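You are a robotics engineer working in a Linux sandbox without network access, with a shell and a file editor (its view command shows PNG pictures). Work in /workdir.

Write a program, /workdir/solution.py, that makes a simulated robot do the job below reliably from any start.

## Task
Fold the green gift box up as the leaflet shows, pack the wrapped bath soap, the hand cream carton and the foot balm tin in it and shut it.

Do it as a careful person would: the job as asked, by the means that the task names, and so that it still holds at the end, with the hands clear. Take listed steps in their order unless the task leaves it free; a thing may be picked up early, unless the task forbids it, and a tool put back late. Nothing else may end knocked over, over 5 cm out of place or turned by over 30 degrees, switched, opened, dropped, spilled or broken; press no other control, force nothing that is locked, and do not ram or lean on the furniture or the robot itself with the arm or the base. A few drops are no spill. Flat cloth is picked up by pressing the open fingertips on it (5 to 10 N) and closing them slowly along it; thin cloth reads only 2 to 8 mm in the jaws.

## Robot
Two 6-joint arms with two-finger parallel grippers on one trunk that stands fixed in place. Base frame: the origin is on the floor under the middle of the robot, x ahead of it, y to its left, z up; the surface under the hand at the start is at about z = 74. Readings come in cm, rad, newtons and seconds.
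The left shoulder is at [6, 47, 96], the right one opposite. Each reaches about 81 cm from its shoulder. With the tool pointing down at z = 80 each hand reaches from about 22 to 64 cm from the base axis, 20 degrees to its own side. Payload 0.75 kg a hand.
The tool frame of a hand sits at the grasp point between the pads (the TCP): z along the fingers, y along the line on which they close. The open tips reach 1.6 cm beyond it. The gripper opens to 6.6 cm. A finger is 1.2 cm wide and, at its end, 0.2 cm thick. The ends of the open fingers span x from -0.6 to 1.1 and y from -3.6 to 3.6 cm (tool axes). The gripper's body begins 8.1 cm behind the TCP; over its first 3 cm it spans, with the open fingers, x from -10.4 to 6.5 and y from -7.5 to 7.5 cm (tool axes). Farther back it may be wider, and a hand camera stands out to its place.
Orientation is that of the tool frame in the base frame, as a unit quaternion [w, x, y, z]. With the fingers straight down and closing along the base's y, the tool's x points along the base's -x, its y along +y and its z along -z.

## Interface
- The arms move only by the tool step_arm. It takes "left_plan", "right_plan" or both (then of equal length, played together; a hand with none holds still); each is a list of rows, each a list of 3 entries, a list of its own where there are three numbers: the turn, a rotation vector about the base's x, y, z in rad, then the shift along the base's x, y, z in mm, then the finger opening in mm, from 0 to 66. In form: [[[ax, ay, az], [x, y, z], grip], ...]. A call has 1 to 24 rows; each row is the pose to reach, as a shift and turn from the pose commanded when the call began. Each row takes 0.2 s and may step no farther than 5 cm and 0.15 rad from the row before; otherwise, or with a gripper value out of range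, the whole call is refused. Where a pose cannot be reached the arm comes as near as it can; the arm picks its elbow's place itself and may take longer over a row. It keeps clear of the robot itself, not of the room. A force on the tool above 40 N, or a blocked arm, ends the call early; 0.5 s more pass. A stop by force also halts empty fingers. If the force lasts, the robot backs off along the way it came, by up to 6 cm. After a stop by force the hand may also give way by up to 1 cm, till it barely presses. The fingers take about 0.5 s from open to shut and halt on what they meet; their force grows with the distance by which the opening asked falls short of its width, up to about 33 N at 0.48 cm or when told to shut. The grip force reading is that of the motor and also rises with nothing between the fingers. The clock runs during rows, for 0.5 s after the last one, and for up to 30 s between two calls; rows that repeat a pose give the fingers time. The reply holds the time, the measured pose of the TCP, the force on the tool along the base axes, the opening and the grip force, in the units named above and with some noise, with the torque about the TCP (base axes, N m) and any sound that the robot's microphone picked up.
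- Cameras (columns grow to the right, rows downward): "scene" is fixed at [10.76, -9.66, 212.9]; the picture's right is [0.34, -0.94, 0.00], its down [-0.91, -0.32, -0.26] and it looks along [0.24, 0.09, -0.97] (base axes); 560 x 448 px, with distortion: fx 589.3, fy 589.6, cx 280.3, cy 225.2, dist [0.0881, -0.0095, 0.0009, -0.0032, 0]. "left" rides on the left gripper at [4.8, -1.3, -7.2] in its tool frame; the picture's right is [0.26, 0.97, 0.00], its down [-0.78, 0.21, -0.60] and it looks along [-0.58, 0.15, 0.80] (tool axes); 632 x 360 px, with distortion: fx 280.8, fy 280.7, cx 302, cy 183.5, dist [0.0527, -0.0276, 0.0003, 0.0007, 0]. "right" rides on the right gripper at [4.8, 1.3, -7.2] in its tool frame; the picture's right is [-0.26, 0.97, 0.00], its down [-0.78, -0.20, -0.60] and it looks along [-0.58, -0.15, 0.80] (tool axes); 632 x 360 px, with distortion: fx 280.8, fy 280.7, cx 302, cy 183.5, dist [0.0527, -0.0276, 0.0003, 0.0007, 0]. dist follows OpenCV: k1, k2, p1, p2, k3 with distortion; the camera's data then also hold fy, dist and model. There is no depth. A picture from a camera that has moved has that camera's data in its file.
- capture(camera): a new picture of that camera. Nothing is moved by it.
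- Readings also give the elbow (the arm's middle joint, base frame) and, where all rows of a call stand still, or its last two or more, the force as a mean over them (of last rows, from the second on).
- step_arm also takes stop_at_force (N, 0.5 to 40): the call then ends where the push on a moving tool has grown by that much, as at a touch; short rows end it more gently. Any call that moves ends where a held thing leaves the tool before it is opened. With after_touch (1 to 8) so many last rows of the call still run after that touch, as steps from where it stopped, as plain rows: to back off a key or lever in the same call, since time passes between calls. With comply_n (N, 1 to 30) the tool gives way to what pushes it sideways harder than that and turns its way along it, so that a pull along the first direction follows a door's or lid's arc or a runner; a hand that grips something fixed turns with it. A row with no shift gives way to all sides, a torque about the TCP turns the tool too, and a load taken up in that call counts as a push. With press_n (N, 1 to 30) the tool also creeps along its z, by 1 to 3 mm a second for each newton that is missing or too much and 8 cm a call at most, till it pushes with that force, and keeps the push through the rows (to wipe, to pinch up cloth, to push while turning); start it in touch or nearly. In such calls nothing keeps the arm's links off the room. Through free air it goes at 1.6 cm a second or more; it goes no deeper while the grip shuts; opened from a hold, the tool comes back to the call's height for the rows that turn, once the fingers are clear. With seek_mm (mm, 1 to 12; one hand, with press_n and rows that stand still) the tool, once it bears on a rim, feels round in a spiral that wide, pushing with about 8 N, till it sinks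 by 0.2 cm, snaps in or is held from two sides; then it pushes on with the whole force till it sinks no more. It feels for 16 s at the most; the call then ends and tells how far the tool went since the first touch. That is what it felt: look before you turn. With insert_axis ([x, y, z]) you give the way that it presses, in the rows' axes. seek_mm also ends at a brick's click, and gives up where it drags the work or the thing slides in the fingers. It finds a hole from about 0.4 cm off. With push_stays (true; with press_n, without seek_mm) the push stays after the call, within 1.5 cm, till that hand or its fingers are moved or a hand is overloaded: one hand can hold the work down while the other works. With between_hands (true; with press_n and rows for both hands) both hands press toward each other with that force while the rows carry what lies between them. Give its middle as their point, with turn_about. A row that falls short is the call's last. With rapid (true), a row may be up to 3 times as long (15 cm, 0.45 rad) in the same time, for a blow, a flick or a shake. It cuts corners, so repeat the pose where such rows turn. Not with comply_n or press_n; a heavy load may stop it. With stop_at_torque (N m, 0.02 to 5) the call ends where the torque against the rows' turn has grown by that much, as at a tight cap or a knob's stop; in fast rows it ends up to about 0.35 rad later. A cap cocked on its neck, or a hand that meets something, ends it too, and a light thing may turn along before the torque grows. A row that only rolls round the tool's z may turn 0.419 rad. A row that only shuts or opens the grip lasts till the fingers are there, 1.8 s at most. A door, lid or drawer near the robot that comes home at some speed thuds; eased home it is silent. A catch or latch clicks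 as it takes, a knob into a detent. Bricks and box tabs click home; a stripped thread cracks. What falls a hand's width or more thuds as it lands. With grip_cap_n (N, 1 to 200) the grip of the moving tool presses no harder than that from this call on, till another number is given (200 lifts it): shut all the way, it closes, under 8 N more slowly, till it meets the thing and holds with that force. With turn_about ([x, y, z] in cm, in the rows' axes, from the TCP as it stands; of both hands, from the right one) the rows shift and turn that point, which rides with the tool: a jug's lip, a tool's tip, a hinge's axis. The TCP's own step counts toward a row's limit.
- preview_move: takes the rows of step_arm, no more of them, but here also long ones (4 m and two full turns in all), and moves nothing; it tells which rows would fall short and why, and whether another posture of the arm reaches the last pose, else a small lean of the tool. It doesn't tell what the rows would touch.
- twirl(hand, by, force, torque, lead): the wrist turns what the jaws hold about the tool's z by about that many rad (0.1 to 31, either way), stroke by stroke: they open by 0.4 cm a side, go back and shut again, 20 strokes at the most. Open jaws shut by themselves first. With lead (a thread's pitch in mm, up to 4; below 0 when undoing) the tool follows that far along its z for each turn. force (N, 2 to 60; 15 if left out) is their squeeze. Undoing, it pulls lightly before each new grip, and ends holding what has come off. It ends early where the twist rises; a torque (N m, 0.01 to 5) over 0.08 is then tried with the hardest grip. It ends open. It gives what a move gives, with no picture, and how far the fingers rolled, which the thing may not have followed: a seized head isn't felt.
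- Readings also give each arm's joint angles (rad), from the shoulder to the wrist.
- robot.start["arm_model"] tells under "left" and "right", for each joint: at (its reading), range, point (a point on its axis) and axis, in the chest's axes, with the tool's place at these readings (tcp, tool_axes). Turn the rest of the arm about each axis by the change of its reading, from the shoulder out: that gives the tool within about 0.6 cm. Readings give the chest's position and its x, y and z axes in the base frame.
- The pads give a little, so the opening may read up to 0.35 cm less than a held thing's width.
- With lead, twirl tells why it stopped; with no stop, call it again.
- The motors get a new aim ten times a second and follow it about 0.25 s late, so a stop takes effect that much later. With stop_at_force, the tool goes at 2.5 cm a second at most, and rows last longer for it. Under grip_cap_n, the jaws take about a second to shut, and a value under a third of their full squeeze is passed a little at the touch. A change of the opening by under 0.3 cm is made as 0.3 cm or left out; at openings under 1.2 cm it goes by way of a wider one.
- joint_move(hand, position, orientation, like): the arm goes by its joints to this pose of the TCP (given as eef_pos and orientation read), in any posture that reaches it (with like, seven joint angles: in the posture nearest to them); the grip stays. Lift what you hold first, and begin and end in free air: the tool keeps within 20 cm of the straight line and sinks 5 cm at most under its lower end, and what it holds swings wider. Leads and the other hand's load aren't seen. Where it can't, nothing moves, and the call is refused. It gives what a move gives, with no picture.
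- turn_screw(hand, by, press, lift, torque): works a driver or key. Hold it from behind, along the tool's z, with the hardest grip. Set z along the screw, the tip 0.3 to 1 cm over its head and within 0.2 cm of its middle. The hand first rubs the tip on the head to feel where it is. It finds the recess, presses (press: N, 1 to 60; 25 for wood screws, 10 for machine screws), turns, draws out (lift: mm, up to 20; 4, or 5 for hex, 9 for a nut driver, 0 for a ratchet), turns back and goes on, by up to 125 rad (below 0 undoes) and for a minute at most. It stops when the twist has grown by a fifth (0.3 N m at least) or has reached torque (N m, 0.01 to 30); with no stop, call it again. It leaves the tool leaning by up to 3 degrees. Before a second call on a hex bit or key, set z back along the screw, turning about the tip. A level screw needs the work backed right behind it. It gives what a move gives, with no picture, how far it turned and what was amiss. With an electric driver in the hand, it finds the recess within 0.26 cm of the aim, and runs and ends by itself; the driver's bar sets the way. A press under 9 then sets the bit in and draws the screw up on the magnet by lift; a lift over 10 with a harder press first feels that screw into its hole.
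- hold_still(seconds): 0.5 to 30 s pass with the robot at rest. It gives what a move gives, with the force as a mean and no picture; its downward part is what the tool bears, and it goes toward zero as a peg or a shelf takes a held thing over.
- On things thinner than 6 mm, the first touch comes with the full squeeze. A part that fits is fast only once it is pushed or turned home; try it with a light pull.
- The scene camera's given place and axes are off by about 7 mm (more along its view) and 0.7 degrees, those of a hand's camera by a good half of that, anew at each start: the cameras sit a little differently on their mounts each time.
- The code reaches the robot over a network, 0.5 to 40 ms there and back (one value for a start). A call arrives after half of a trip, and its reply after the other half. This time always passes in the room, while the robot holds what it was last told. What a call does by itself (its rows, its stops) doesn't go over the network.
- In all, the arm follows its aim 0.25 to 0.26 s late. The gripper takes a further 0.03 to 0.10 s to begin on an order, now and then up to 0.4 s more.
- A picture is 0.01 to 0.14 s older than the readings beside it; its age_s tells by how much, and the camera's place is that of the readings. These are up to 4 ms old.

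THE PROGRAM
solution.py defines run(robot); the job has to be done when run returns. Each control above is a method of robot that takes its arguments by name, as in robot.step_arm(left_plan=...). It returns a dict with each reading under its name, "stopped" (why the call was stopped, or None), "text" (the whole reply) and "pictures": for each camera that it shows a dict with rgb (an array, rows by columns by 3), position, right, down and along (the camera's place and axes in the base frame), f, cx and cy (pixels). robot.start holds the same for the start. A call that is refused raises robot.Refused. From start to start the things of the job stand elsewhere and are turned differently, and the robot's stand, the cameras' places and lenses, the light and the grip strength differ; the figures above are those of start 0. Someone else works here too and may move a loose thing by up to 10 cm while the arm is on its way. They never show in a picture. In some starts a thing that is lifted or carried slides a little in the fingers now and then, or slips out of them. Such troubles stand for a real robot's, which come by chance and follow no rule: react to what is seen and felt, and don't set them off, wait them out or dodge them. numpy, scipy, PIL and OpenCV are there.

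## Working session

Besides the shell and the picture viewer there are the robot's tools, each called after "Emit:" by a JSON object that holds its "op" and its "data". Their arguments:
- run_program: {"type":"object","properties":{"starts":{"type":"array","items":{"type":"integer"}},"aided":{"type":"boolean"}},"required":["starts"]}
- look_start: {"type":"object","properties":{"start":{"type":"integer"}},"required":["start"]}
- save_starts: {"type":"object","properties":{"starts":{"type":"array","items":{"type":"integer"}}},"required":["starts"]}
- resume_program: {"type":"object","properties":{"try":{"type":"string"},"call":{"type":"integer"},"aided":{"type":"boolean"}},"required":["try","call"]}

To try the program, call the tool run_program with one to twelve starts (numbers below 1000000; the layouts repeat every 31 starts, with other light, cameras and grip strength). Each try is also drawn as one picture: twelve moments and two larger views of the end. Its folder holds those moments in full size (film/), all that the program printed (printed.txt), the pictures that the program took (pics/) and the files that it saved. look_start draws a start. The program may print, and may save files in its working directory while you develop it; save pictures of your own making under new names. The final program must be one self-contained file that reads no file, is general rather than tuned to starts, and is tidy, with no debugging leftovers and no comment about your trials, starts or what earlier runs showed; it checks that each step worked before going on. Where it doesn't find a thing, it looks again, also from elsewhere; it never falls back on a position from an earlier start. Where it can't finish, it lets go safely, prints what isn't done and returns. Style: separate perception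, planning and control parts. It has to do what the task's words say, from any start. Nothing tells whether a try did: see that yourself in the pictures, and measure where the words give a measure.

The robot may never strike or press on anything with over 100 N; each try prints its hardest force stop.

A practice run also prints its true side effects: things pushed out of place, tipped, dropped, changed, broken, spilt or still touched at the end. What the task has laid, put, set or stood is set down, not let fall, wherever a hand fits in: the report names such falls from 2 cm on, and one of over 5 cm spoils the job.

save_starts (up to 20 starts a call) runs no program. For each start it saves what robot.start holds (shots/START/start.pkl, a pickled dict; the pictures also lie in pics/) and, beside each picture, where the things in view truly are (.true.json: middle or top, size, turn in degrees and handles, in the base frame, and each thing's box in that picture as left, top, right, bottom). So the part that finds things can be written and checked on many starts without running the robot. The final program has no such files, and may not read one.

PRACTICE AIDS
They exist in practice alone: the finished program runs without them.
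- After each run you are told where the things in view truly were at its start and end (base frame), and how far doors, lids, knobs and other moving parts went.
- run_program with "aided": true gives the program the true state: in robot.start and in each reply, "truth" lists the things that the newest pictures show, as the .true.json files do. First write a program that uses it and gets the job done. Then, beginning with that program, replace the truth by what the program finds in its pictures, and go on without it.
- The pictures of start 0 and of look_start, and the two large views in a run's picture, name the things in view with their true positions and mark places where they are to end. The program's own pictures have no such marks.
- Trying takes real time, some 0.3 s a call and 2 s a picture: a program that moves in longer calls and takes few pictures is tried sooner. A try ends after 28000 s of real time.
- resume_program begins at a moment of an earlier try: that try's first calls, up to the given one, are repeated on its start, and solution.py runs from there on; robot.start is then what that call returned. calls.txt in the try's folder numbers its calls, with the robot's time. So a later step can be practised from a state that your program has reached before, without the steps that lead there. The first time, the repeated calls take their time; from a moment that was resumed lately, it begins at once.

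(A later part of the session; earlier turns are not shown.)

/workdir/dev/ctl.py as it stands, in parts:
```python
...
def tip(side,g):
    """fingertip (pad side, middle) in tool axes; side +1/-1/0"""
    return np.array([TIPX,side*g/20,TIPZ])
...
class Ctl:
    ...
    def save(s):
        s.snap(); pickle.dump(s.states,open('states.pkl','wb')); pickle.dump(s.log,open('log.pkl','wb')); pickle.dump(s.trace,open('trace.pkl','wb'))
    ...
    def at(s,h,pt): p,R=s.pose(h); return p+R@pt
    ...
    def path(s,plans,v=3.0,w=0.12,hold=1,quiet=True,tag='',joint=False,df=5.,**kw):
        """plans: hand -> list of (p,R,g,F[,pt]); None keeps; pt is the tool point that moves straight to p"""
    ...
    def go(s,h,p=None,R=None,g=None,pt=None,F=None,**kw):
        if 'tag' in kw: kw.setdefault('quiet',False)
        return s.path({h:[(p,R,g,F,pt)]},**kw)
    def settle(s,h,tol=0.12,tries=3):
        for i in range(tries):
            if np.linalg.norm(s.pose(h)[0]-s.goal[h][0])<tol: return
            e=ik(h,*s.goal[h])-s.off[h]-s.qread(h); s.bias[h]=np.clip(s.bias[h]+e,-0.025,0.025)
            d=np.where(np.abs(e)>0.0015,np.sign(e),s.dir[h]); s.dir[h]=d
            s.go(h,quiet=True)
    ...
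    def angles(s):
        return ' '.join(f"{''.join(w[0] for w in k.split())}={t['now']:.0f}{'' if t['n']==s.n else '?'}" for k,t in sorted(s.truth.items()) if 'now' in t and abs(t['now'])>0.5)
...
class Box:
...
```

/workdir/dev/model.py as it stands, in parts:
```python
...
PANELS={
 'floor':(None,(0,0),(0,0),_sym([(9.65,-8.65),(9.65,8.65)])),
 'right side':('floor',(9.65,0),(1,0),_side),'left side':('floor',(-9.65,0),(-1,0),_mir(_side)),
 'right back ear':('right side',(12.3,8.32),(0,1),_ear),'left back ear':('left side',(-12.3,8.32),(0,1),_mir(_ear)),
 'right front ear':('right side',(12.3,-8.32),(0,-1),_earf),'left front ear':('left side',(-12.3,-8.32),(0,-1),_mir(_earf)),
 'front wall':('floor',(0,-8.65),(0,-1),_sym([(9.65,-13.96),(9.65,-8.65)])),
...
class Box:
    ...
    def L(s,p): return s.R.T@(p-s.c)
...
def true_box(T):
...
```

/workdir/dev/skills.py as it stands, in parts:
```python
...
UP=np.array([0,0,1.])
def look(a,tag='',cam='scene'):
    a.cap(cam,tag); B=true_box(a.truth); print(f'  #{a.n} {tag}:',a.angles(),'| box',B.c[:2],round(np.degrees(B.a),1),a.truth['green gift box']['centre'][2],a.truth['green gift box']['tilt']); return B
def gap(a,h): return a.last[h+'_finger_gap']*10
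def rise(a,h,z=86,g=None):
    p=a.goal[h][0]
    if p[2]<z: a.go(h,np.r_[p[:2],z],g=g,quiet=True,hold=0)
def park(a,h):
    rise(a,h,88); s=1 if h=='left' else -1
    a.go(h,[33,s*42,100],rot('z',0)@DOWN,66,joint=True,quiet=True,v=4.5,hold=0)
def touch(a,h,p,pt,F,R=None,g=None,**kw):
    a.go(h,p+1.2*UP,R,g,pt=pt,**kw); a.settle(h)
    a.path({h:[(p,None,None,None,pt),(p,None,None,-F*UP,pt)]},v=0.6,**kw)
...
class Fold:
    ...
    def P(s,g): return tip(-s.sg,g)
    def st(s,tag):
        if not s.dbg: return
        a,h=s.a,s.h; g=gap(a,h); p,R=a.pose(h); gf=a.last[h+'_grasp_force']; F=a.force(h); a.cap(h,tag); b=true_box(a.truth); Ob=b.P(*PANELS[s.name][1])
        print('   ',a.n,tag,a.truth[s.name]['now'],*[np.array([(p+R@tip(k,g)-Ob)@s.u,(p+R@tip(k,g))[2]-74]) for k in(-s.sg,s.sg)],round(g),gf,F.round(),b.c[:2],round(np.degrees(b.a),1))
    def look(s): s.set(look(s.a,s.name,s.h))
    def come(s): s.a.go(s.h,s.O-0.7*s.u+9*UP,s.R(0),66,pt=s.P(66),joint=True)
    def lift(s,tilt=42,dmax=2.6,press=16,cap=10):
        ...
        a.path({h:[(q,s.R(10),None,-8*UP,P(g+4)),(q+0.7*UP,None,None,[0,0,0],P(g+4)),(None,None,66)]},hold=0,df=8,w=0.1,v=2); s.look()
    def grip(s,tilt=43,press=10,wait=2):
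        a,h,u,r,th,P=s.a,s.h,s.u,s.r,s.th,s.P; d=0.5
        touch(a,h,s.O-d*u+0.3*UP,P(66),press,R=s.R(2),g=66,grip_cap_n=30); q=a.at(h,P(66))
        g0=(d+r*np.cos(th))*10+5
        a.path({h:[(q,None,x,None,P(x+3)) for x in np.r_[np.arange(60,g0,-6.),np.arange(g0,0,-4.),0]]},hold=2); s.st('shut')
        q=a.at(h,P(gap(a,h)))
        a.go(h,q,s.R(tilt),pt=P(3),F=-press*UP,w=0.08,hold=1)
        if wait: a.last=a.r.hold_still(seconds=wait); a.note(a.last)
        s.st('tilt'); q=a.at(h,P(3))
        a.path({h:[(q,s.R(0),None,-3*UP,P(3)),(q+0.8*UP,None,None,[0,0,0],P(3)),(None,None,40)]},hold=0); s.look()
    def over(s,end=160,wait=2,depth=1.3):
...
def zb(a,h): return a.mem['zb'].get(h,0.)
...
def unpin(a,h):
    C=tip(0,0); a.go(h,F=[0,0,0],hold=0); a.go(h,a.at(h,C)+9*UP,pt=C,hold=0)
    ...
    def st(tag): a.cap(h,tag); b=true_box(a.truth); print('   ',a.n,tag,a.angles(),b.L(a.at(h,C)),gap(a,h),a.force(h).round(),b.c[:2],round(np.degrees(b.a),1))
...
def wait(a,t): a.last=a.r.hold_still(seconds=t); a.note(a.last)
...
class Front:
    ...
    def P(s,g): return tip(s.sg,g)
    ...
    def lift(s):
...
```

Emit:
{"op": "resume_program", "data": {"try": "052_start26", "call": 394, "aided": true}}

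```text
start 26: the program ran to its end; ended at 612 s after 25 calls; force stops 0; side effects: gb box inner is still touched; picture: runs/053_start26/film.png
truly, at the start (base frame, cm): green gift box middle [43.5, 16.5, 74.1], turned 0.0 degrees; wrapped bath soap middle [48.9, -17.0, 75.1], turned -152.0 degrees; green gift box inside top [43.5, 16.7, 74.3], turned 0.0 degrees; hand cream carton middle [35.0, -32.4, 75.1], turned 73.0 degrees; foot balm tin middle [38.2, -21.6, 75.1], turned 2.0 degrees; green gift box left front ear middle [31.2, 5.3, 74.1], turned to -0.0 degrees (shut 90.0, open 0.0); green gift box left side middle [31.2, 16.6, 74.1], turned to 0.0 degrees (shut 90.0, open 0.0); green gift box front wall middle [43.5, 5.2, 74.1], turned to -0.0 degrees (shut 90.0, open 0.0); green gift box wall top middle [43.4, 2.2, 74.1], turned to -0.0 degrees (shut 90.0, open 0.0); green gift box inner wall middle [43.4, -0.8, 74.1], turned to -0.0 degrees (shut 90.0, open 0.0); green gift box left back ear middle [31.3, 27.9, 74.1], turned to 0.0 degrees (shut 90.0, open 0.0); green gift box back wall middle [43.6, 27.8, 74.1], turned to -0.0 degrees (shut 90.0, open 0.0); green gift box right front ear middle [55.8, 5.1, 74.1], turned to -0.0 degrees (shut 90.0, open 0.0); green gift box right side middle [55.9, 16.4, 74.1], turned to 0.0 degrees (shut 90.0, open 0.0); green gift box right back ear middle [55.9, 27.7, 74.1], turned to 0.0 degrees (shut 90.0, open 0.0); green gift box left lid wing middle [32.5, 39.1, 74.1], turned to 0.0 degrees (shut 90.0, open 0.0)
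truly, at the end (base frame, cm): green gift box middle [37.3, 1.8, 74.1], turned -1.0 degrees; wrapped bath soap middle [51.6, -31.6, 75.1], turned -90.0 degrees; green gift box inside top [37.3, 2.0, 74.3], turned -1.0 degrees; hand cream carton middle [35.0, -32.4, 75.1], turned 73.0 degrees; foot balm tin middle [43.9, -38.1, 75.1], turned 3.0 degrees; green gift box wall top middle [37.2, -6.8, 79.6], turned to 60.7 degrees (shut 90.0, open 0.0); green gift box front wall middle [37.2, -7.0, 76.8], turned to 87.4 degrees (shut 90.0, open 0.0); green gift box inner wall middle [37.2, -4.9, 77.8], turned to 82.4 degrees (shut 90.0, open 0.0); green gift box right front ear middle [44.0, -6.6, 76.9], turned to 89.3 degrees (shut 90.0, open 0.0); green gift box right side middle [47.0, 1.7, 76.8], turned to 87.1 degrees (shut 90.0, open 0.0); green gift box left side middle [27.5, 1.9, 76.8], turned to 87.1 degrees (shut 90.0, open 0.0); green gift box right back ear middle [44.2, 10.0, 76.9], turned to 90.3 degrees (shut 90.0, open 0.0); green gift box left back ear middle [30.5, 10.1, 76.9], turned to 92.1 degrees (shut 90.0, open 0.0); green gift box back wall middle [37.4, 13.1, 74.1], turned to 0.0 degrees (shut 90.0, open 0.0); green gift box lid middle [37.5, 23.9, 74.1], turned to -0.0 degrees (shut 90.0, open 0.0); green gift box right lid wing middle [48.8, 24.1, 74.2], turned to 0.1 degrees (shut 90.0, open 0.0)
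truly, parts that move: green gift box left front ear turns from 90 (shut) to 0 (open) degrees: -0 at the start, -0 to 99.2 on the way, 89.3 at the end; green gift box left side turns from 90 (shut) to 0 (open) degrees: 0 at the start, 0 to 89.5 on the way, 87.1 at the end; green gift box front wall turns from 90 (shut) to 0 (open) degrees: -0 at the start, -0 to 91 on the way, 87.4 at the end; green gift box wall top turns from 90 (shut) to 0 (open) degrees: -0 at the start, -0 to 91.2 on the way, 60.7 at the end; green gift box inner wall turns from 90 (shut) to 0 (open) degrees: -0 at the start, -0 to 112.2 on the way, 82.4 at the end; green gift box left back ear turns from 90 (shut) to 0 (open) degrees: 0 at the start, 0 to 92.2 on the way, 92.1 at the end; green gift box back wall turns from 90 (shut) to 0 (open) degrees: -0 at the start, -0.3 to 0.2 on the way, 0 at the end; green gift box right front ear turns from 90 (shut) to 0 (open) degrees: -0 at the start, -0 to 98.2 on the way, 89.3 at the end
(-7.5, 60, 40, 345, np.float64(4.024404226420899))
#403 top l d[-0.27 -0.07 -0.26] r[-0.   0.4 -0.2] F[ 1. -3.  6.] g0.0/19.4 
[-7.78 -8.32  5.88]
    404 top [90.1, 67.9, 112.1] 88 90 [-8.03  0.43] [-8.7  2.8] [-7.9  2.9] 8 24.8 [ 2.  2. -2.] [37.2  1.7] -0.1
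#405 top l d[-0.27 -0.05 -0.29] r[ 0.1  0.2 -0.3] F[ 0.  0. 16.] g0.0/19.8 
[-7.78 -8.3   5.86]
    406 top [90.1, 67.9, 112.1] 88 90 [-8.03  0.43] [-8.7  2.8] [-7.9  2.9] 8 24.8 [ 2.  2. -3.] [37.2  1.7] -0.1
#407 top l d[-0.25 -0.03 -0.29] r[ 0.   0.3 -0.1] F[ 1. -2. 23.] g0.0/19.6 
[-7.76 -8.27  5.86]
    408 top [90.1, 67.8, 112.2] 88 90 [-8.03  0.43] [-8.7  2.8] [-7.9  2.9] 8 25.1 [ 2.  2. -3.] [37.2  1.7] -0.2
#409 ease r d[-0.44  0.51  0.52] r[ 0.5 -0.2  0.4] F[ 2.  2. -2.] g1.48/1.3 
    410 ease [90.2, 67.7, 102.4] 88 90 [-7.12  0.51] [-8.8  2.9] [-7.3  2.9] 15 1.3 [ 2.  2. -2.] [37.3  1.6] -1.0
#411 again r d[-0.46  0.44  0.52] r[ 0.5 -0.2  0.4] F[ 2.  1. -0.] g0.83/24.7 
    412 again [90.2, 70.5, 109.6] 88 90 [-8.03  0.4 ] [-8.7  2.9] [-7.9  2.9] 8 24.7 [ 2.  1. -0.] [37.2  1.7] -0.2
#413 open r d[-0.21  0.18  0.51] r[ 0.3 -0.4  0.2] F[2. 1. 0.] g6.01/0.0 
    414 open [90.0, 69.3, 109.2] 88 90 [-7.89  0.42] [-11.5   2.8] [-5.5  2.9] 60 0.0 [2. 1. 0.] [37.2  1.7] -0.3
    417 free [87.4, 60.7, 82.4] 87 89 [-4.97  1.73] [-11.6   2.8] [-5.6  2.9] 60 0.8 [0. 2. 1.] [37.3  1.8] -0.6
    419 free [87.4, 60.7, 82.4] 87 89 [-4.97  1.73] [-11.7   2.8] [-5.6  2.9] 60 0.5 [1. 2. 1.] [37.3  1.8] -0.6
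```

```bash
cd /workdir; cat > solution.py <<'E'
import sys; sys.path.insert(0,'/workdir/dev')
from skills import *
def run(robot):
  a=Ctl(robot,('053',402)); h='right'; o='left'; C=tip(0,0)
  try:
    B=true_box(a.truth); f=Front(a,B,X=3); u=f.u
    R=a.goal[o][1]; print(B.R.T@R); C=np.array([0.8 if R[2,0]<0 else -0.14,0,1.6]); p=B.P(-7.5,-8.05,5.8+zb(a,o))
    a.go(o,p+0.8*UP,g=4,pt=C,hold=4); a.settle(o)
    for N in(8,16,24,30):
        a.go(o,p,pt=C,F=-N*UP,v=0.6,hold=2,tag='top'); print(B.L(a.at(o,C))); f.st('top')
    a.go(h,g=14,hold=3,tag='ease'); f.st('ease')
    a.go(h,g=0,hold=3,tag='again'); f.st('again')
    a.go(h,g=60,F=[0,0,0],tag='open'); f.st('open'); unpin(a,o); f.st('free'); wait(a,3); f.st('free')
  finally: a.save()
E
```

```text
(no output)
```

Emit:
{"op": "resume_program", "data": {"try": "053_start26", "call": 402, "aided": true}}

```text
start 26: the program ran to its end; ended at 618 s after 23 calls; force stops 0; side effects: none; picture: runs/054_start26/film.png
truly, at the start (base frame, cm): green gift box middle [43.5, 16.5, 74.1], turned 0.0 degrees; wrapped bath soap middle [48.9, -17.0, 75.1], turned -152.0 degrees; green gift box inside top [43.5, 16.7, 74.3], turned 0.0 degrees; hand cream carton middle [35.0, -32.4, 75.1], turned 73.0 degrees; foot balm tin middle [38.2, -21.6, 75.1], turned 2.0 degrees; green gift box left front ear middle [31.2, 5.3, 74.1], turned to -0.0 degrees (shut 90.0, open 0.0); green gift box left side middle [31.2, 16.6, 74.1], turned to 0.0 degrees (shut 90.0, open 0.0); green gift box front wall middle [43.5, 5.2, 74.1], turned to -0.0 degrees (shut 90.0, open 0.0); green gift box wall top middle [43.4, 2.2, 74.1], turned to -0.0 degrees (shut 90.0, open 0.0); green gift box inner wall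 middle [43.4, -0.8, 74.1], turned to -0.0 degrees (shut 90.0, open 0.0); green gift box left back ear middle [31.3, 27.9, 74.1], turned to 0.0 degrees (shut 90.0, open 0.0); green gift box back wall middle [43.6, 27.8, 74.1], turned to -0.0 degrees (shut 90.0, open 0.0); green gift box right front ear middle [55.8, 5.1, 74.1], turned to -0.0 degrees (shut 90.0, open 0.0); green gift box right side middle [55.9, 16.4, 74.1], turned to 0.0 degrees (shut 90.0, open 0.0); green gift box right back ear middle [55.9, 27.7, 74.1], turned to 0.0 degrees (shut 90.0, open 0.0); green gift box left lid wing middle [32.5, 39.1, 74.1], turned to 0.0 degrees (shut 90.0, open 0.0)
truly, at the end (base frame, cm): green gift box middle [37.2, 1.6, 74.2], turned 0.0 degrees; wrapped bath soap middle [51.6, -31.6, 75.1], turned -90.0 degrees; green gift box inside top [37.2, 1.8, 74.3], turned 0.0 degrees; hand cream carton middle [35.0, -32.4, 75.1], turned 73.0 degrees; foot balm tin middle [43.9, -38.1, 75.1], turned 3.0 degrees; green gift box wall top middle [37.2, -6.7, 79.5], turned to 82.9 degrees (shut 90.0, open 0.0); green gift box front wall middle [37.2, -7.0, 76.8], turned to 89.5 degrees (shut 90.0, open 0.0); green gift box inner wall middle [37.2, -6.3, 76.9], turned to 96.3 degrees (shut 90.0, open 0.0); green gift box right front ear middle [44.0, -6.7, 76.9], turned to 89.6 degrees (shut 90.0, open 0.0); green gift box right side middle [46.9, 1.7, 76.8], turned to 89.0 degrees (shut 90.0, open 0.0); green gift box left side middle [27.5, 1.6, 76.8], turned to 89.0 degrees (shut 90.0, open 0.0); green gift box right back ear middle [44.0, 10.0, 76.9], turned to 90.5 degrees (shut 90.0, open 0.0); green gift box left back ear middle [30.5, 9.8, 76.9], turned to 92.2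 degrees (shut 90.0, open 0.0); green gift box back wall middle [37.2, 13.0, 74.2], turned to -0.1 degrees (shut 90.0, open 0.0); green gift box lid middle [37.2, 23.8, 74.1], turned to 0.1 degrees (shut 90.0, open 0.0); green gift box right lid wing middle [48.5, 24.1, 74.2], turned to 0.1 degrees (shut 90.0, open 0.0)
truly, parts that move: green gift box left front ear turns from 90 (shut) to 0 (open) degrees: -0 at the start, -0 to -0 on the way, -0 at the end; green gift box left side turns from 90 (shut) to 0 (open) degrees: 0 at the start, 0 to 89 on the way, 89 at the end; green gift box front wall turns from 90 (shut) to 0 (open) degrees: -0 at the start, -0 to 90.3 on the way, 89.5 at the end; green gift box wall top turns from 90 (shut) to 0 (open) degrees: -0 at the start, -0 to 82.9 on the way, 82.9 at the end; green gift box inner wall turns from 90 (shut) to 0 (open) degrees: -0 at the start, -0 to 112.1 on the way, 96.3 at the end; green gift box left back ear turns from 90 (shut) to 0 (open) degrees: 0 at the start, 0 to 92.2 on the way, 92.2 at the end; green gift box back wall turns from 90 (shut) to 0 (open) degrees: -0 at the start, -0.4 to 0.1 on the way, -0.1 at the end; green gift box right front ear turns from 90 (shut) to 0 (open) degrees: -0 at the start, -0 to 89.9 on the way, 89.6 at the end
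[[-0.77  0.3   0.56]
 [ 0.14  0.94 -0.32]
 [-0.62 -0.17 -0.77]]
#407 top l d[-0.08  0.22 -0.31] r[0.4 0.2 0.1] F[-1.  1.  8.] g0.43/0.7 
[-7.59 -7.81  5.84]
    408 top [90.1, 67.9, 112.0] 88 90 [-8.02  0.43] [-8.7  2.9] [-7.8  2.9] 8 24.8 [ 2.  2. -2.] [37.2  1.6] 0.1
#409 top l d[-0.05  0.19 -0.34] r[ 0.3 -0.1 -0.1] F[ 0. -2. 15.] g0.47/1.8 
[-7.55 -7.85  5.81]
    410 top [90.1, 68.1, 111.9] 88 90 [-8.03  0.43] [-8.7  2.8] [-7.8  2.8] 8 25.1 [ 2.  1. -3.] [37.2  1.6] 0.0
#411 top l d[-0.03  0.19 -0.34] r[ 0.3 -0.1 -0.1] F[ 0. -1. 23.] g0.5/2.6 
[-7.53 -7.85  5.81]
    412 top [90.1, 68.3, 111.7] 88 90 [-8.03  0.43] [-8.7  2.8] [-7.9  2.8] 8 24.7 [ 2.  1. -3.] [37.2  1.6] 0.0
#413 top l d[-0.01  0.21 -0.34] r[0.4 0.  0.1] F[-0.  1. 29.] g0.5/2.7 
[-7.51 -7.83  5.81]
    414 top [90.1, 68.4, 111.6] 88 90 [-8.03  0.43] [-8.7  2.8] [-7.9  2.8] 8 24.9 [ 2.  1. -4.] [37.2  1.6] 0.0
#415 ease r d[-0.42  0.42  0.48] r[ 0.5 -0.2  0.3] F[ 2.  2. -2.] g1.44/0.1 ['heard: click, click']
    416 ease [90.3, 81.9, 97.3] 89 90 [-7.91  0.27] [-8.9  2.8] [-7.5  2.8] 14 0.1 [ 2.  2. -2.] [37.2  1.6] 0.0
#417 again r d[-0.42  0.38  0.48] r[ 0.4 -0.1  0.3] F[ 1.  1. -0.] g0.86/24.8 
    418 again [90.2, 82.7, 97.8] 89 90 [-8.03  0.26] [-8.7  2.8] [-7.8  2.8] 9 24.8 [ 1.  1. -0.] [37.2  1.6] 0.0
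#419 open r d[-0.12  0.02  0.5 ] r[ 0.2 -0.1 -0.1] F[0. 1. 1.] g6.05/0.0 
    420 open [90.3, 82.9, 96.3] 89 90 [-7.91  0.26] [-11.6   2.8] [-5.6  2.9] 60 0.0 [0. 1. 1.] [37.2  1.6] 0.0
    423 free [89.5, 82.9, 96.3] 89 90 [-7.91  0.27] [-11.7   2.8] [-5.6  2.8] 60 0.0 [1. 1. 1.] [37.2  1.6] 0.1
    425 free [89.5, 82.9, 96.3] 89 90 [-7.91  0.27] [-11.7   2.8] [-5.7  2.8] 60 0.0 [0. 1. 0.] [37.2  1.6] 0.1
```

```bash
cd /workdir; cat > solution.py <<'E'
import sys; sys.path.insert(0,'/workdir/dev')
from skills import *
def run(robot):
  a=Ctl(robot,('054',425)); h='right'; o='left'; C=tip(0,0)
  try:
    B=true_box(a.truth); park(a,o)
    a.go(h,g=0,hold=3); B2=Box((40,1),0); p=B2.P(*B.L(a.at(h,C))); a.go(h,p,pt=C,v=1); a.settle(h); a.go(h,g=40); park(a,h); B=look(a,'moved')
    for name,r,end in(('right lid wing',4.4,160),('left lid wing',4.4,160),('lid flap',4.6,136)):
        f=Fold(a,o,B,name,0,r); f.come(); f.lift()
        if f.th<0.35: f.lift()
        f.grip(wait=0); f.over(end); rise(a,o,86); B=f.B
    park(a,o); look(a,'end')
  finally: a.save()
E
```

```text
(no output)
```

Emit:
{"op": "resume_program", "data": {"try": "054_start26", "call": 425, "aided": true}}

```text
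start 26: the program ran to its end; ended at 820 s after 143 calls; force stops 2, the hardest at 40 N; side effects: none; picture: runs/055_start26/film.png
truly, at the start (base frame, cm): green gift box middle [43.5, 16.5, 74.1], turned 0.0 degrees; wrapped bath soap middle [48.9, -17.0, 75.1], turned -152.0 degrees; green gift box inside top [43.5, 16.7, 74.3], turned 0.0 degrees; hand cream carton middle [35.0, -32.4, 75.1], turned 73.0 degrees; foot balm tin middle [38.2, -21.6, 75.1], turned 2.0 degrees; green gift box left front ear middle [31.2, 5.3, 74.1], turned to -0.0 degrees (shut 90.0, open 0.0); green gift box left side middle [31.2, 16.6, 74.1], turned to 0.0 degrees (shut 90.0, open 0.0); green gift box front wall middle [43.5, 5.2, 74.1], turned to -0.0 degrees (shut 90.0, open 0.0); green gift box wall top middle [43.4, 2.2, 74.1], turned to -0.0 degrees (shut 90.0, open 0.0); green gift box inner wall middle [43.4, -0.8, 74.1], turned to -0.0 degrees (shut 90.0, open 0.0); green gift box left back ear middle [31.3, 27.9, 74.1], turned to 0.0 degrees (shut 90.0, open 0.0); green gift box back wall middle [43.6, 27.8, 74.1], turned to -0.0 degrees (shut 90.0, open 0.0); green gift box right front ear middle [55.8, 5.1, 74.1], turned to -0.0 degrees (shut 90.0, open 0.0); green gift box right side middle [55.9, 16.4, 74.1], turned to 0.0 degrees (shut 90.0, open 0.0); green gift box right back ear middle [55.9, 27.7, 74.1], turned to 0.0 degrees (shut 90.0, open 0.0); green gift box left lid wing middle [32.5, 39.1, 74.1], turned to 0.0 degrees (shut 90.0, open 0.0)
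truly, at the end (base frame, cm): green gift box middle [43.7, -1.3, 74.2], turned -2.0 degrees; wrapped bath soap middle [51.6, -31.6, 75.1], turned -90.0 degrees; green gift box inside top [43.7, -1.1, 74.3], turned -2.0 degrees; hand cream carton middle [35.0, -32.4, 75.1], turned 73.0 degrees; foot balm tin middle [43.9, -38.1, 75.1], turned 3.0 degrees; green gift box lid flap middle [45.0, 30.8, 75.3], turned to 31.4 degrees (shut 90.0, open 0.0); green gift box left lid wing middle [33.5, 21.6, 74.8], turned to 17.8 degrees (shut 90.0, open 0.0); green gift box lid middle [44.6, 20.8, 74.1], turned to 0.1 degrees (shut 90.0, open 0.0); green gift box wall top middle [43.3, -9.6, 79.5], turned to 82.2 degrees (shut 90.0, open 0.0); green gift box front wall middle [43.3, -9.9, 76.8], turned to 89.5 degrees (shut 90.0, open 0.0); green gift box right lid wing middle [55.9, 20.7, 74.4], turned to 5.7 degrees (shut 90.0, open 0.0); green gift box inner wall middle [43.3, -9.2, 76.9], turned to 97.0 degrees (shut 90.0, open 0.0); green gift box left back ear middle [37.3, 7.3, 76.9], turned to 91.3 degrees (shut 90.0, open 0.0); green gift box back wall middle [44.2, 10.0, 74.2], turned to -0.1 degrees (shut 90.0, open 0.0)
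truly, parts that move: green gift box left front ear turns from 90 (shut) to 0 (open) degrees: -0 at the start, -0 to 89.9 on the way, 89.6 at the end; green gift box left side turns from 90 (shut) to 0 (open) degrees: 0 at the start, 0 to 89 on the way, 88.8 at the end; green gift box front wall turns from 90 (shut) to 0 (open) degrees: -0 at the start, -0 to 90.3 on the way, 89.5 at the end; green gift box wall top turns from 90 (shut) to 0 (open) degrees: -0 at the start, -0 to 83.2 on the way, 82.2 at the end; green gift box inner wall turns from 90 (shut) to 0 (open) degrees: -0 at the start, -0 to 112 on the way, 97 at the end; green gift box left back ear turns from 90 (shut) to 0 (open) degrees: 0 at the start, 0 to 92.2 on the way, 91.3 at the end; green gift box back wall turns from 90 (shut) to 0 (open) degrees: -0 at the start, -0.4 to 0.2 on the way, -0.1 at the end; green gift box right front ear turns from 90 (shut) to 0 (open) degrees: -0 at the start, -0 to -0 on the way, -0 at the end
2 | box [39.8  0.1] 3.6 74.2 0
    504 shut 32.4 [0.32 0.52] [3.95 0.7 ] 36 24.4 [-13.   3.  28.] [40.6 -0.1] 3.1
#505  l d[0. 0. 0.] r[0. 0. 0.] F[ 3.  0. 13.] g3.06/19.3 ['stopped in row 7 (left hand): the force on the tool passed its limit at 40 N (the readings']
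    506 tilt 60.2 [0.49 1.06] [3.26 2.35] 31 19.3 [ 3.  0. 13.] [40.7 -0.3] 2.4
  #508 left lid wing: fw=90? iw=97 lbe=92 lfe=90? llw=56 ls=89 rbe=90 rfe=90? rlw=6 rs=89 wt=82 | box [40.1 -0.4] 3.8 74.1 0
    513 shut 45.9 [3.04 3.25] [3.44 3.25] 4 25.0 [-4.  0.  7.] [42.7 -0.1] 3.1
#514  l d[ 0.16  0.53 -0.77] r[0.6 0.2 0. ] F[-0.  0. -1.] g0.0/19.6 ['stopped in row 5 (left hand): the held thing left the tool; the commanded pose is now the ']
    516 arc 22.4 [2.15 1.52] [2.15 1.52] 0 19.4 [-5.  1.  4.] [44.   0.1] 0.6
    518 loose 12.6 [2.1  1.13] [2.89 1.93] 11 0.1 [-5.  2.  5.] [43.9 -0.1] -0.5
   est 164.6450144530916 [-12.    2.9  24.1]
    521 end -0.0 [2.08 0.76] [2.56 1.29] 7 0.0 [-12.   3.  24.] [44.1  0.1] -1.6
  #523 left lid wing: fw=90? iw=97 lbe=92 lfe=90? llw=18 ls=89 rbe=90 rfe=90? rlw=6 rs=89 wt=82 | box [43.5  0.2] -0.8 74.2 0
    531 shut 0.6 [-0.84  0.55] [4.69 0.3 ] 55 7.0 [-2.  1. 24.] [43.5  0.6] -0.9
    533 tilt 44.6 [-0.36  0.81] [2.78 3.57] 42 7.9 [ 0.  5. 19.] [43.5  0.7] -0.9
  #535 lid flap: fw=90? iw=97 lbe=92 lfe=90? llw=18 ls=89 lf=15 rbe=90 rfe=90? rlw=6 rs=89 wt=82? | box [43.4  0.6] -1.2 74.1 0
    541 shut 14.7 [-1.67  0.55] [4.08 0.84] 58 0.0 [-1. -0. 22.] [43.4  0.6] -1.2
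    543 tilt 59.9 [-0.95  0.81] [2.37 3.85] 45 8.3 [-1.  7. 22.] [43.5  0.6] -1.0
  #545 lid flap: fw=90? iw=97 lbe=92 lfe=90? llw=18 ls=89 lf=24 rbe=90 rfe=90? rlw=6 rs=89 wt=82? | box [43.5  0.4] -1.5 74.1 0
    550 shut 23.9 [-0.29  0.6 ] [3.56 0.78] 38 22.7 [-5. 10. 22.] [43.7  0.2] -1.0
    552 tilt 65.1 [-0.36  0.84] [2.42 3.46] 38 21.7 [-8.  7. 31.] [44.4 -0.6] 0.0
  #554 lid flap: fw=90? iw=97? lbe=91 lfe=90? llw=18 ls=89 lf=31 rbe=90 rfe=90? rlw=6 rs=89 wt=82 | box [43.7 -1.3] -2.3 74.2 0
    558 shut 31.4 [0.22 3.28] [0.22 3.28] 0 19.5 [-2.  1.  1.] [43.7 -1.3] -2.3
    560 arc 31.4 [-3.27  0.85] [-3.27  0.85] 0 19.3 [-5.  5.  2.] [43.7 -1.3] -2.3
    562 end 31.4 [-3.29  0.85] [-3.29  0.85] 0 19.9 [-4.  4.  2.] [43.7 -1.3] -2.3
  #564 lid flap: fw=90? iw=97 lbe=91 lfe=90? llw=18 ls=89 lf=31 rbe=90 rfe=90? rlw=6 rs=89 wt=82? | box [43.7 -1.3] -2.3 74.2 0
  #568 end: fw=90 iw=97 lbe=91 lfe=90? llw=18 ls=89? lf=31 rbe=90? rfe=90? rlw=6 rs=89? wt=82 | box [43.7 -1.3] -2.4 74.2 0
```

```bash
cd /workdir; cat runs/055*/printed.txt | cut -c1-170
```

```text
  #433 moved: fw=90 iw=97 lbe=92 lfe=90 ls=89? rbe=90 rfe=90? rs=89? wt=82 | box [40.   0.6] 0.0 74.1 0
    440 shut 0.2 [-0.73  0.61] [4.48 0.33] 52 2.4 [-4.  1. 22.] [40.1  0.6] -0.2
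    442 tilt 6.1 [-1.04  0.56] [1.43 2.71] 33 0.1 [-2.  2. 17.] [40.3  0.6] 0.0
  #444 right lid wing: fw=90? iw=97 lbe=92 lfe=90? ls=89 rbe=90 rfe=90? rlw=6 rs=89 wt=82? | box [39.9  0.7] 1.8 74.2 0
    449 shut 6.1 [-0.87  0.58] [4.38 0.79] 53 4.8 [-1. -0. 24.] [40.   0.6] 1.8
    451 tilt 6.4 [-1.13  0.53] [1.56 2.87] 36 0.0 [-6.  3. 21.] [40.1  0.6] 1.8
  #453 right lid wing: fw=90? iw=97 lbe=92 lfe=90? ls=89 rbe=90 rfe=90? rlw=6 rs=89 wt=82? | box [40.   0.8] 2.1 74.2 0
#458  l d[0. 0. 0.] r[0. 0. 0.] F[1. 0. 4.] g4.32/0.7 ['stopped in row 7 (left hand): the force on the tool passed its limit at 40 N (the readings']
    459 shut 8.2 [0.31 0.6 ] [4.62 0.77] 43 0.7 [1. 0. 4.] [40.1  0.6] 2.8
    461 tilt 0.2 [1.82 0.51] [1.82 0.51] 0 19.5 [ 5. -0.  9.] [39.9  0.4] 5.1
  #463 right lid wing: fw=90? iw=97 lbe=92 lfe=90? ls=89 rbe=90 rfe=90? rlw=6 rs=89 wt=82? | box [39.6  0.5] 5.4 74.2 0
    467 shut 5.6 [-0.41  2.99] [-0.41  2.99] 0 19.8 [ 2. -1.  0.] [39.6  0.5] 5.4
    469 arc 5.6 [-3.89  0.9 ] [-3.89  0.9 ] 0 19.6 [ 2. -0.  2.] [39.6  0.5] 5.4
    471 loose 5.6 [-4.16  0.59] [-3.35  1.36] 11 0.0 [1. 1. 4.] [39.6  0.5] 5.5
   est 170.55872338060172 [ 4.7  1.5 19.2]
    474 end 5.6 [-4.32  0.55] [-3.71  1.16] 9 0.1 [ 5.  1. 18.] [39.1  0.5] 6.5
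  #476 right lid wing: fw=90? iw=97 lbe=92 lfe=90? ls=89 rbe=90 rfe=90? rlw=6 rs=89 wt=82? | box [39.4  0.5] 5.1 74.1 0
    485 shut 0.3 [-0.97  0.5 ] [4.56 0.26] 55 10.1 [-0.  1. 21.] [39.2  0.5] 5.2
    487 tilt 53.1 [-0.72  0.73] [2.9  3.98] 49 8.0 [-7. -1. 24.] [39.2  0.5] 5.2
  #489 left lid wing: fw=90? iw=97 lbe=92 lfe=90? llw=18 ls=89 rbe=90 rfe=90? rlw=6 rs=89 wt=82 | box [39.4  0.4] 4.7 74.2 0
    496 shut 18.0 [-1.95  0.5 ] [4.48 0.79] 64 9.8 [-2.  4. 29.] [39.4  0.4] 4.7
    498 tilt 76.2 [-1.88  0.73] [1.97 4.15] 52 8.8 [-7.  0. 30.] [39.4  0.4] 4.6
  #500 left lid wing: fw=90? iw=97 lbe=92 lfe=90? llw=31 ls=89 rbe=90 rfe=90? rlw=6 rs=89 wt=82 | box [39.8  0.1] 3.6 74.2 0
    504 shut 32.4 [0.32 0.52] [3.95 0.7 ] 36 24.4 [-13.   3.  28.] [40.6 -0.1] 3.1
#505  l d[0. 0. 0.] r[0. 0. 0.] F[ 3.  0. 13.] g3.06/19.3 ['stopped in row 7 (left hand): the force on the tool passed its limit at 40 N (the readings']
    506 tilt 60.2 [0.49 1.06] [3.26 2.35] 31 19.3 [ 3.  0. 13.] [40.7 -0.3] 2.4
  #508 left lid wing: fw=90? iw=97 lbe=92 lfe=90? llw=56 ls=89 rbe=90 rfe=90? rlw=6 rs=89 wt=82 | box [40.1 -0.4] 3.8 74.1 0
    513 shut 45.9 [3.04 3.25] [3.44 3.25] 4 25.0 [-4.  0.  7.] [42.7 -0.1] 3.1
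#514  l d[ 0.16  0.53 -0.77] r[0.6 0.2 0. ] F[-0.  0. -1.] g0.0/19.6 ['stopped in row 5 (left hand): the held thing left the tool; the commanded pose is now the ']
    516 arc 22.4 [2.15 1.52] [2.15 1.52] 0 19.4 [-5.  1.  4.] [44.   0.1] 0.6
    518 loose 12.6 [2.1  1.13] [2.89 1.93] 11 0.1 [-5.  2.  5.] [43.9 -0.1] -0.5
   est 164.6450144530916 [-12.    2.9  24.1]
    521 end -0.0 [2.08 0.76] [2.56 1.29] 7 0.0 [-12.   3.  24.] [44.1  0.1] -1.6
  #523 left lid wing: fw=90? iw=97 lbe=92 lfe=90? llw=18 ls=89 rbe=90 rfe=90? rlw=6 rs=89 wt=82 | box [43.5  0.2] -0.8 74.2 0
    531 shut 0.6 [-0.84  0.55] [4.69 0.3 ] 55 7.0 [-2.  1. 24.] [43.5  0.6] -0.9
    533 tilt 44.6 [-0.36  0.81] [2.78 3.57] 42 7.9 [ 0.  5. 19.] [43.5  0.7] -0.9
  #535 lid flap: fw=90? iw=97 lbe=92 lfe=90? llw=18 ls=89 lf=15 rbe=90 rfe=90? rlw=6 rs=89 wt=82? | box [43.4  0.6] -1.2 74.1 0
    541 shut 14.7 [-1.67  0.55] [4.08 0.84] 58 0.0 [-1. -0. 22.] [43.4  0.6] -1.2
    543 tilt 59.9 [-0.95  0.81] [2.37 3.85] 45 8.3 [-1.  7. 22.] [43.5  0.6] -1.0
  #545 lid flap: fw=90? iw=97 lbe=92 lfe=90? llw=18 ls=89 lf=24 rbe=90 rfe=90? rlw=6 rs=89 wt=82? | box [43.5  0.4] -1.5 74.1 0
    550 shut 23.9 [-0.29  0.6 ] [3.56 0.78] 38 22.7 [-5. 10. 22.] [43.7  0.2] -1.0
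    552 tilt 65.1 [-0.36  0.84] [2.42 3.46] 38 21.7 [-8.  7. 31.] [44.4 -0.6] 0.0
  #554 lid flap: fw=90? iw=97? lbe=91 lfe=90? llw=18 ls=89 lf=31 rbe=90 rfe=90? rlw=6 rs=89 wt=82 | box [43.7 -1.3] -2.3 74.2 0
    558 shut 31.4 [0.22 3.28] [0.22 3.28] 0 19.5 [-2.  1.  1.] [43.7 -1.3] -2.3
    560 arc 31.4 [-3.27  0.85] [-3.27  0.85] 0 19.3 [-5.  5.  2.] [43.7 -1.3] -2.3
    562 end 31.4 [-3.29  0.85] [-3.29  0.85] 0 19.9 [-4.  4.  2.] [43.7 -1.3] -2.3
  #564 lid flap: fw=90? iw=97 lbe=91 lfe=90? llw=18 ls=89 lf=31 rbe=90 rfe=90? rlw=6 rs=89 wt=82? | box [43.7 -1.3] -2.3 74.2 0
  #568 end: fw=90 iw=97 lbe=91 lfe=90? llw=18 ls=89? lf=31 rbe=90? rfe=90? rlw=6 rs=89? wt=82 | box [43.7 -1.3] -2.4 74.2 0
```

```bash
cd /workdir; python3 - <<'E'
s=open('dev/skills.py').read()
s=s.replace("    def grip(s,tilt=43",'''    def cycle(s,end,tilt=48,press=18,cap=15,hold=1.5):
        a,h,u,r,th,P=s.a,s.h,s.u,s.r,s.th,s.P; l0=-2.5 if th<0.1 else 2.; rad=np.radians
        ex=r*np.cos(th)+0.14*np.sin(th); d=min(6.6-ex-0.5,0.8*r)
        touch(a,h,s.O-d*u+(0.28+zb(a,h))*UP,P(66),6,R=s.R(l0),g=66,grip_cap_n=cap); q=a.at(h,P(66))
        if th<0.1: a.mem['zb'][h]=q[2]-74.28
        d=(s.O-q)@u; g=(d+ex)*10
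        a.path({h:[(q,None,66,-press*UP,P(66))]+[(q,None,x,None,P(max(x,g))) for x in np.r_[np.arange(62,g-6,-4.),g-7]]},hold=3,df=7); s.st('shut')
        g=gap(a,h); q=a.at(h,P(g)); d=g/10+0.08-ex; hh=r*np.sin(th)-g/10*np.sin(rad(l0))*(l0>0)-d*np.sin(rad(l0))*0; rows=[]
        for l in np.linspace(l0,tilt,14)[1:]:
            al=np.arcsin(min((hh+d*np.sin(rad(l)))/r,np.sin(rad(max(62,np.degrees(th))))))
            g=(d*np.cos(rad(l))+r*np.cos(al)+0.14*np.sin(al))*10; rows.append((q,s.R(l),g-np.interp(np.degrees(al),[45,62],[7,0]),None,P(g)))
        goal=min(end,tilt+90+(d>0.62*r)*30)
        if al>rad(52):
            ge=10*(d*np.cos(rad(tilt))+r*np.cos(rad(goal-tilt))+0.14) if goal<=tilt+90 else 10*(d*np.sin(rad(180-goal))/np.sin(rad(180-goal+tilt))+0.15)
            rows+=[(q,None,x,None,P(x)) for x in np.r_[np.arange(g-3.5,ge+3,-3.5),ge]]; 
        print('    d',round(d,2),'al',round(np.degrees(al)),'g',round(rows[-1][2],1))
        a.path({h:rows},hold=2,grip_cap_n=cap if th<0.8 else 25)
        if hold: wait(a,hold)
        s.st('top'); g=gap(a,h); q=a.at(h,P(g)); gs=np.linspace(g+4,66,8); ls=np.interp(gs,[g,(g+66)/2,66],[tilt,tilt-8,5])
        a.path({h:[(q,s.R(l),x,-12*UP,P(x)) for x,l in zip(gs,ls)]+[(q,None,None,[0,0,0],P(66)),(q+1.0*UP,None,None,None,P(66))]},hold=0,df=7); s.look()
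    def grip(s,tilt=43''')
open('dev/skills.py','w').write(s)
s=open('dev/skills.py').read()
s=s.replace("print(f'  #{a.n} {tag}:',a.angles(),'| box'","print(f'  #{a.n} {tag}:',a.angles() if tag not in PANELS else B.ang[tag],'| box'")
open('dev/skills.py','w').write(s)
E
cat > solution.py <<'E'
import sys; sys.path.insert(0,'/workdir/dev')
from skills import *
def run(robot):
  a=Ctl(robot,('055',433)); h='right'; o='left'; C=tip(0,0)
  try:
    B=true_box(a.truth)
    for name,r,end,want in(('right lid wing',4.4,160,85),('left lid wing',4.4,160,85),('lid flap',4.6,140,72)):
        f=Fold(a,o,B,name,0,r); f.come()
        for i in range(4):
            f.cycle(end)
            if np.degrees(f.th)>want: break
        rise(a,o,86); B=f.B
    park(a,o); look(a,'end')
  finally: a.save()
E
```

```text
(no output)
```

Emit:
{"op": "resume_program", "data": {"try": "055_start26", "call": 433, "aided": true}}

```text
start 26: the program ran to its end; ended at 845 s after 121 calls; force stops 0; side effects: none; picture: runs/056_start26/film.png
truly, at the start (base frame, cm): green gift box middle [43.5, 16.5, 74.1], turned 0.0 degrees; wrapped bath soap middle [48.9, -17.0, 75.1], turned -152.0 degrees; green gift box inside top [43.5, 16.7, 74.3], turned 0.0 degrees; hand cream carton middle [35.0, -32.4, 75.1], turned 73.0 degrees; foot balm tin middle [38.2, -21.6, 75.1], turned 2.0 degrees; green gift box left front ear middle [31.2, 5.3, 74.1], turned to -0.0 degrees (shut 90.0, open 0.0); green gift box left side middle [31.2, 16.6, 74.1], turned to 0.0 degrees (shut 90.0, open 0.0); green gift box front wall middle [43.5, 5.2, 74.1], turned to -0.0 degrees (shut 90.0, open 0.0); green gift box wall top middle [43.4, 2.2, 74.1], turned to -0.0 degrees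 (shut 90.0, open 0.0); green gift box inner wall middle [43.4, -0.8, 74.1], turned to -0.0 degrees (shut 90.0, open 0.0); green gift box left back ear middle [31.3, 27.9, 74.1], turned to 0.0 degrees (shut 90.0, open 0.0); green gift box back wall middle [43.6, 27.8, 74.1], turned to -0.0 degrees (shut 90.0, open 0.0); green gift box right front ear middle [55.8, 5.1, 74.1], turned to -0.0 degrees (shut 90.0, open 0.0); green gift box right side middle [55.9, 16.4, 74.1], turned to 0.0 degrees (shut 90.0, open 0.0); green gift box right back ear middle [55.9, 27.7, 74.1], turned to 0.0 degrees (shut 90.0, open 0.0); green gift box left lid wing middle [32.5, 39.1, 74.1], turned to 0.0 degrees (shut 90.0, open 0.0)
truly, at the end (base frame, cm): green gift box middle [36.9, 1.0, 74.2], turned 3.0 degrees; wrapped bath soap middle [51.6, -31.6, 75.1], turned -90.0 degrees; green gift box inside top [36.9, 1.2, 74.3], turned 3.0 degrees; hand cream carton middle [35.0, -32.4, 75.1], turned 73.0 degrees; foot balm tin middle [43.9, -38.1, 75.1], turned 3.0 degrees; green gift box lid flap middle [35.4, 31.7, 76.3], turned to 76.7 degrees (shut 90.0, open 0.0); green gift box left lid wing middle [26.7, 23.0, 76.2], turned to 91.7 degrees (shut 90.0, open 0.0); green gift box lid middle [35.8, 23.1, 74.1], turned to 0.0 degrees (shut 90.0, open 0.0); green gift box right lid wing middle [45.5, 23.9, 76.2], turned to 76.9 degrees (shut 90.0, open 0.0); green gift box back wall middle [36.4, 12.3, 74.2], turned to -0.0 degrees (shut 90.0, open 0.0); green gift box wall top middle [37.3, -7.3, 79.5], turned to 82.1 degrees (shut 90.0, open 0.0); green gift box left back ear middle [29.7, 8.9, 76.9], turned to 91.3 degrees (shut 90.0, open 0.0); green gift box front wall middle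 [37.3, -7.7, 76.8], turned to 89.5 degrees (shut 90.0, open 0.0); green gift box right back ear middle [43.3, 9.6, 76.9], turned to 89.8 degrees (shut 90.0, open 0.0); green gift box inner wall middle [37.3, -7.0, 76.9], turned to 97.0 degrees (shut 90.0, open 0.0)
truly, parts that move: green gift box left front ear turns from 90 (shut) to 0 (open) degrees: -0 at the start, -0 to -0 on the way, -0 at the end; green gift box left side turns from 90 (shut) to 0 (open) degrees: 0 at the start, 0 to 89 on the way, 88.8 at the end; green gift box front wall turns from 90 (shut) to 0 (open) degrees: -0 at the start, -0 to 89.9 on the way, 89.5 at the end; green gift box wall top turns from 90 (shut) to 0 (open) degrees: -0 at the start, -0 to 83.2 on the way, 82.1 at the end; green gift box inner wall turns from 90 (shut) to 0 (open) degrees: -0 at the start, -0 to 97.3 on the way, 97 at the end; green gift box left back ear turns from 90 (shut) to 0 (open) degrees: 0 at the start, 0 to 92.2 on the way, 91.3 at the end; green gift box back wall turns from 90 (shut) to 0 (open) degrees: -0 at the start, -0.4 to 0.2 on the way, -0 at the end; green gift box right front ear turns from 90 (shut) to 0 (open) degrees: -0 at the start, -0 to -0 on the way, -0 at the end
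2.6 [-0.31  0.5 ] [2.6 3.6] 42 0.1 [ 6. -2. 11.] [39.1  0.9] 1.1
  #455 right lid wing: 21.9 | box [38.6  1.2] 0.7 74.2 0
    460 shut 22.3 [-2.09  0.6 ] [4.03 0.77] 61 14.7 [ 4. -1. 20.] [38.6  1.1] 0.7
    d 2.07 al 42 g 40.3
    463 top 68.4 [-0.45  0.6 ] [2.26 3.53] 40 2.8 [ 8. -2. 14.] [38.3  0.9] 3.0
  #465 right lid wing: 35.5 | box [37.9  1. ] 3.0 74.2 0
    469 shut 37.5 [-2.55  0.57] [3.32 0.68] 59 7.5 [ 1.  0. 23.] [37.9  1. ] 3.0
    d 2.29 al 62 g 16.7
    472 top 138.8 [-2.67  0.53] [-1.62  1.67] 16 0.1 [-2.  2. 23.] [37.9  1.1] 2.8
  #474 right lid wing: 77.1 | box [37.4  1.3] 2.5 74.2 0
    483 shut 0.4 [-1.78  0.46] [4.58 0.17] 64 13.9 [-4.  0. 23.] [37.4  1.3] 2.5
    d 2.05 al 21 g 48.4
    486 top 63.7 [-1.02  0.72] [2.31 4.41] 50 7.0 [-5. -4. 26.] [37.4  1.3] 2.4
  #488 left lid wing: 32.1 | box [37.4  1.2] 2.3 74.2 0
    495 shut 32.5 [-2.26  0.5 ] [3.9  0.69] 62 13.8 [-3.  2. 27.] [37.5  1.2] 2.3
    d 2.44 al 62 g 17.7
    498 top 139.7 [-2.28  0.76] [-1.24  1.91] 16 0.0 [-3. -1. 32.] [37.3  1.3] 2.3
  #500 left lid wing: 78.1 | box [37.4  1. ] 2.1 74.2 0
    507 shut 84.7 [-3.65  0.49] [0.55 0.63] 42 1.1 [-1. -0. 19.] [37.1  1. ] 2.1
    d 3.25 al 78 g 13.5
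    510 top 163.7 [-3.81  0.76] [-3.04  1.62] 12 0.1 [-4. -0. 25.] [36.7  1.3] 2.1
  #512 left lid wing: 91.8 | box [36.8  1.2] 2.1 74.2 0
    521 shut 0.3 [-1.2  0.5] [4.26 0.28] 55 0.7 [ 2.  2. 16.] [36.8  1.5] 2.1
    d 0.95 al 9 g 45.0
#522  l d[0.31 0.4  0.06] r[-0.4 -1.1 -0.4] F[ 0. -0.  4.] g4.43/0.1 ['stopped in row 14 (left hand): the held thing left the tool; the commanded pose is now the']
    525 top 21.9 [-0.12  0.84] [2.72 4.04] 43 0.0 [ 1.  4. 15.] [36.9  1.1] 2.3
  #527 lid flap: 21.9 | box [36.9  1.1] 2.3 74.1 0
    532 shut 22.3 [-1.82  0.5 ] [3.94 0.68] 58 7.7 [ 1.  0. 20.] [36.9  1.2] 2.4
    d 1.52 al 35 g 41.6
#533  l d[ 0.22  0.97 -0.01] r[ 0.8 -0.1  1.1] F[ 3.  6. 25.] g4.1/0.1 ['stopped in row 15 (left hand): the held thing left the tool; the commanded pose is now the']
    536 top 66.1 [-0.13  0.77] [2.57 3.85] 41 0.1 [ 4.  5. 23.] [36.9  0.8] 2.6
  #538 lid flap: 34.4 | box [36.9  0.8] 2.5 74.1 0
    545 shut 35.0 [-2.1   0.51] [3.48 0.67] 56 4.9 [ 0.  0. 18.] [36.9  0.9] 2.7
    d 1.79 al 54 g 13.3
    548 top 137.2 [-1.85  0.78] [-1.05  1.67] 12 0.1 [ 1.  4. 26.] [36.9  1. ] 2.9
  #550 lid flap: 76.7 | box [36.9  1. ] 2.8 74.2 0
  #554 end: fw=90 iw=97 lbe=91 lfe=90? llw=92 ls=89? lf=77 rbe=90 rfe=90? rlw=77 rs=89? wt=82 | box [36.9  1. ] 2.8 74.2 0
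```

```bash
cd /workdir; head -14 runs/056*/printed.txt | cut -c1-150; python3 dev/view.py 56 "[0,1,2,3,4,5]" 3 0.8
```

```text
    439 shut 0.6 [-1.65  0.6 ] [4.43 0.35] 61 14.1 [ 5. -2. 20.] [40.   0.6] -0.2
    d 1.76 al 17 g 47.2
    442 top 7.8 [-1.94  0.49] [1.09 3.72] 44 0.0 [ 1. -1. 16.] [40.   0.7] -0.3
  #444 right lid wing: 7.8 | box [39.4  1. ] -0.6 74.2 0
    449 shut 8.3 [-1.48  0.61] [4.31 0.79] 58 14.7 [ 3. -0. 22.] [39.4  1. ] -0.6
    d 1.5 al 20 g 44.9
#450  l d[ 0.08  0.14 -0.39] r[-0.6  0.8  1.3] F[-0. -0. -0.] g4.18/0.1 ['stopped in row 14 (left hand): the held thing left the tool; the commanded p
    453 top 22.6 [-0.31  0.5 ] [2.6 3.6] 42 0.1 [ 6. -2. 11.] [39.1  0.9] 1.1
  #455 right lid wing: 21.9 | box [38.6  1.2] 0.7 74.2 0
    460 shut 22.3 [-2.09  0.6 ] [4.03 0.77] 61 14.7 [ 4. -1. 20.] [38.6  1.1] 0.7
    d 2.07 al 42 g 40.3
    463 top 68.4 [-0.45  0.6 ] [2.26 3.53] 40 2.8 [ 8. -2. 14.] [38.3  0.9] 3.0
  #465 right lid wing: 35.5 | box [37.9  1. ] 3.0 74.2 0
    469 shut 37.5 [-2.55  0.57] [3.32 0.68] 59 7.5 [ 1.  0. 23.] [37.9  1. ] 3.0
```

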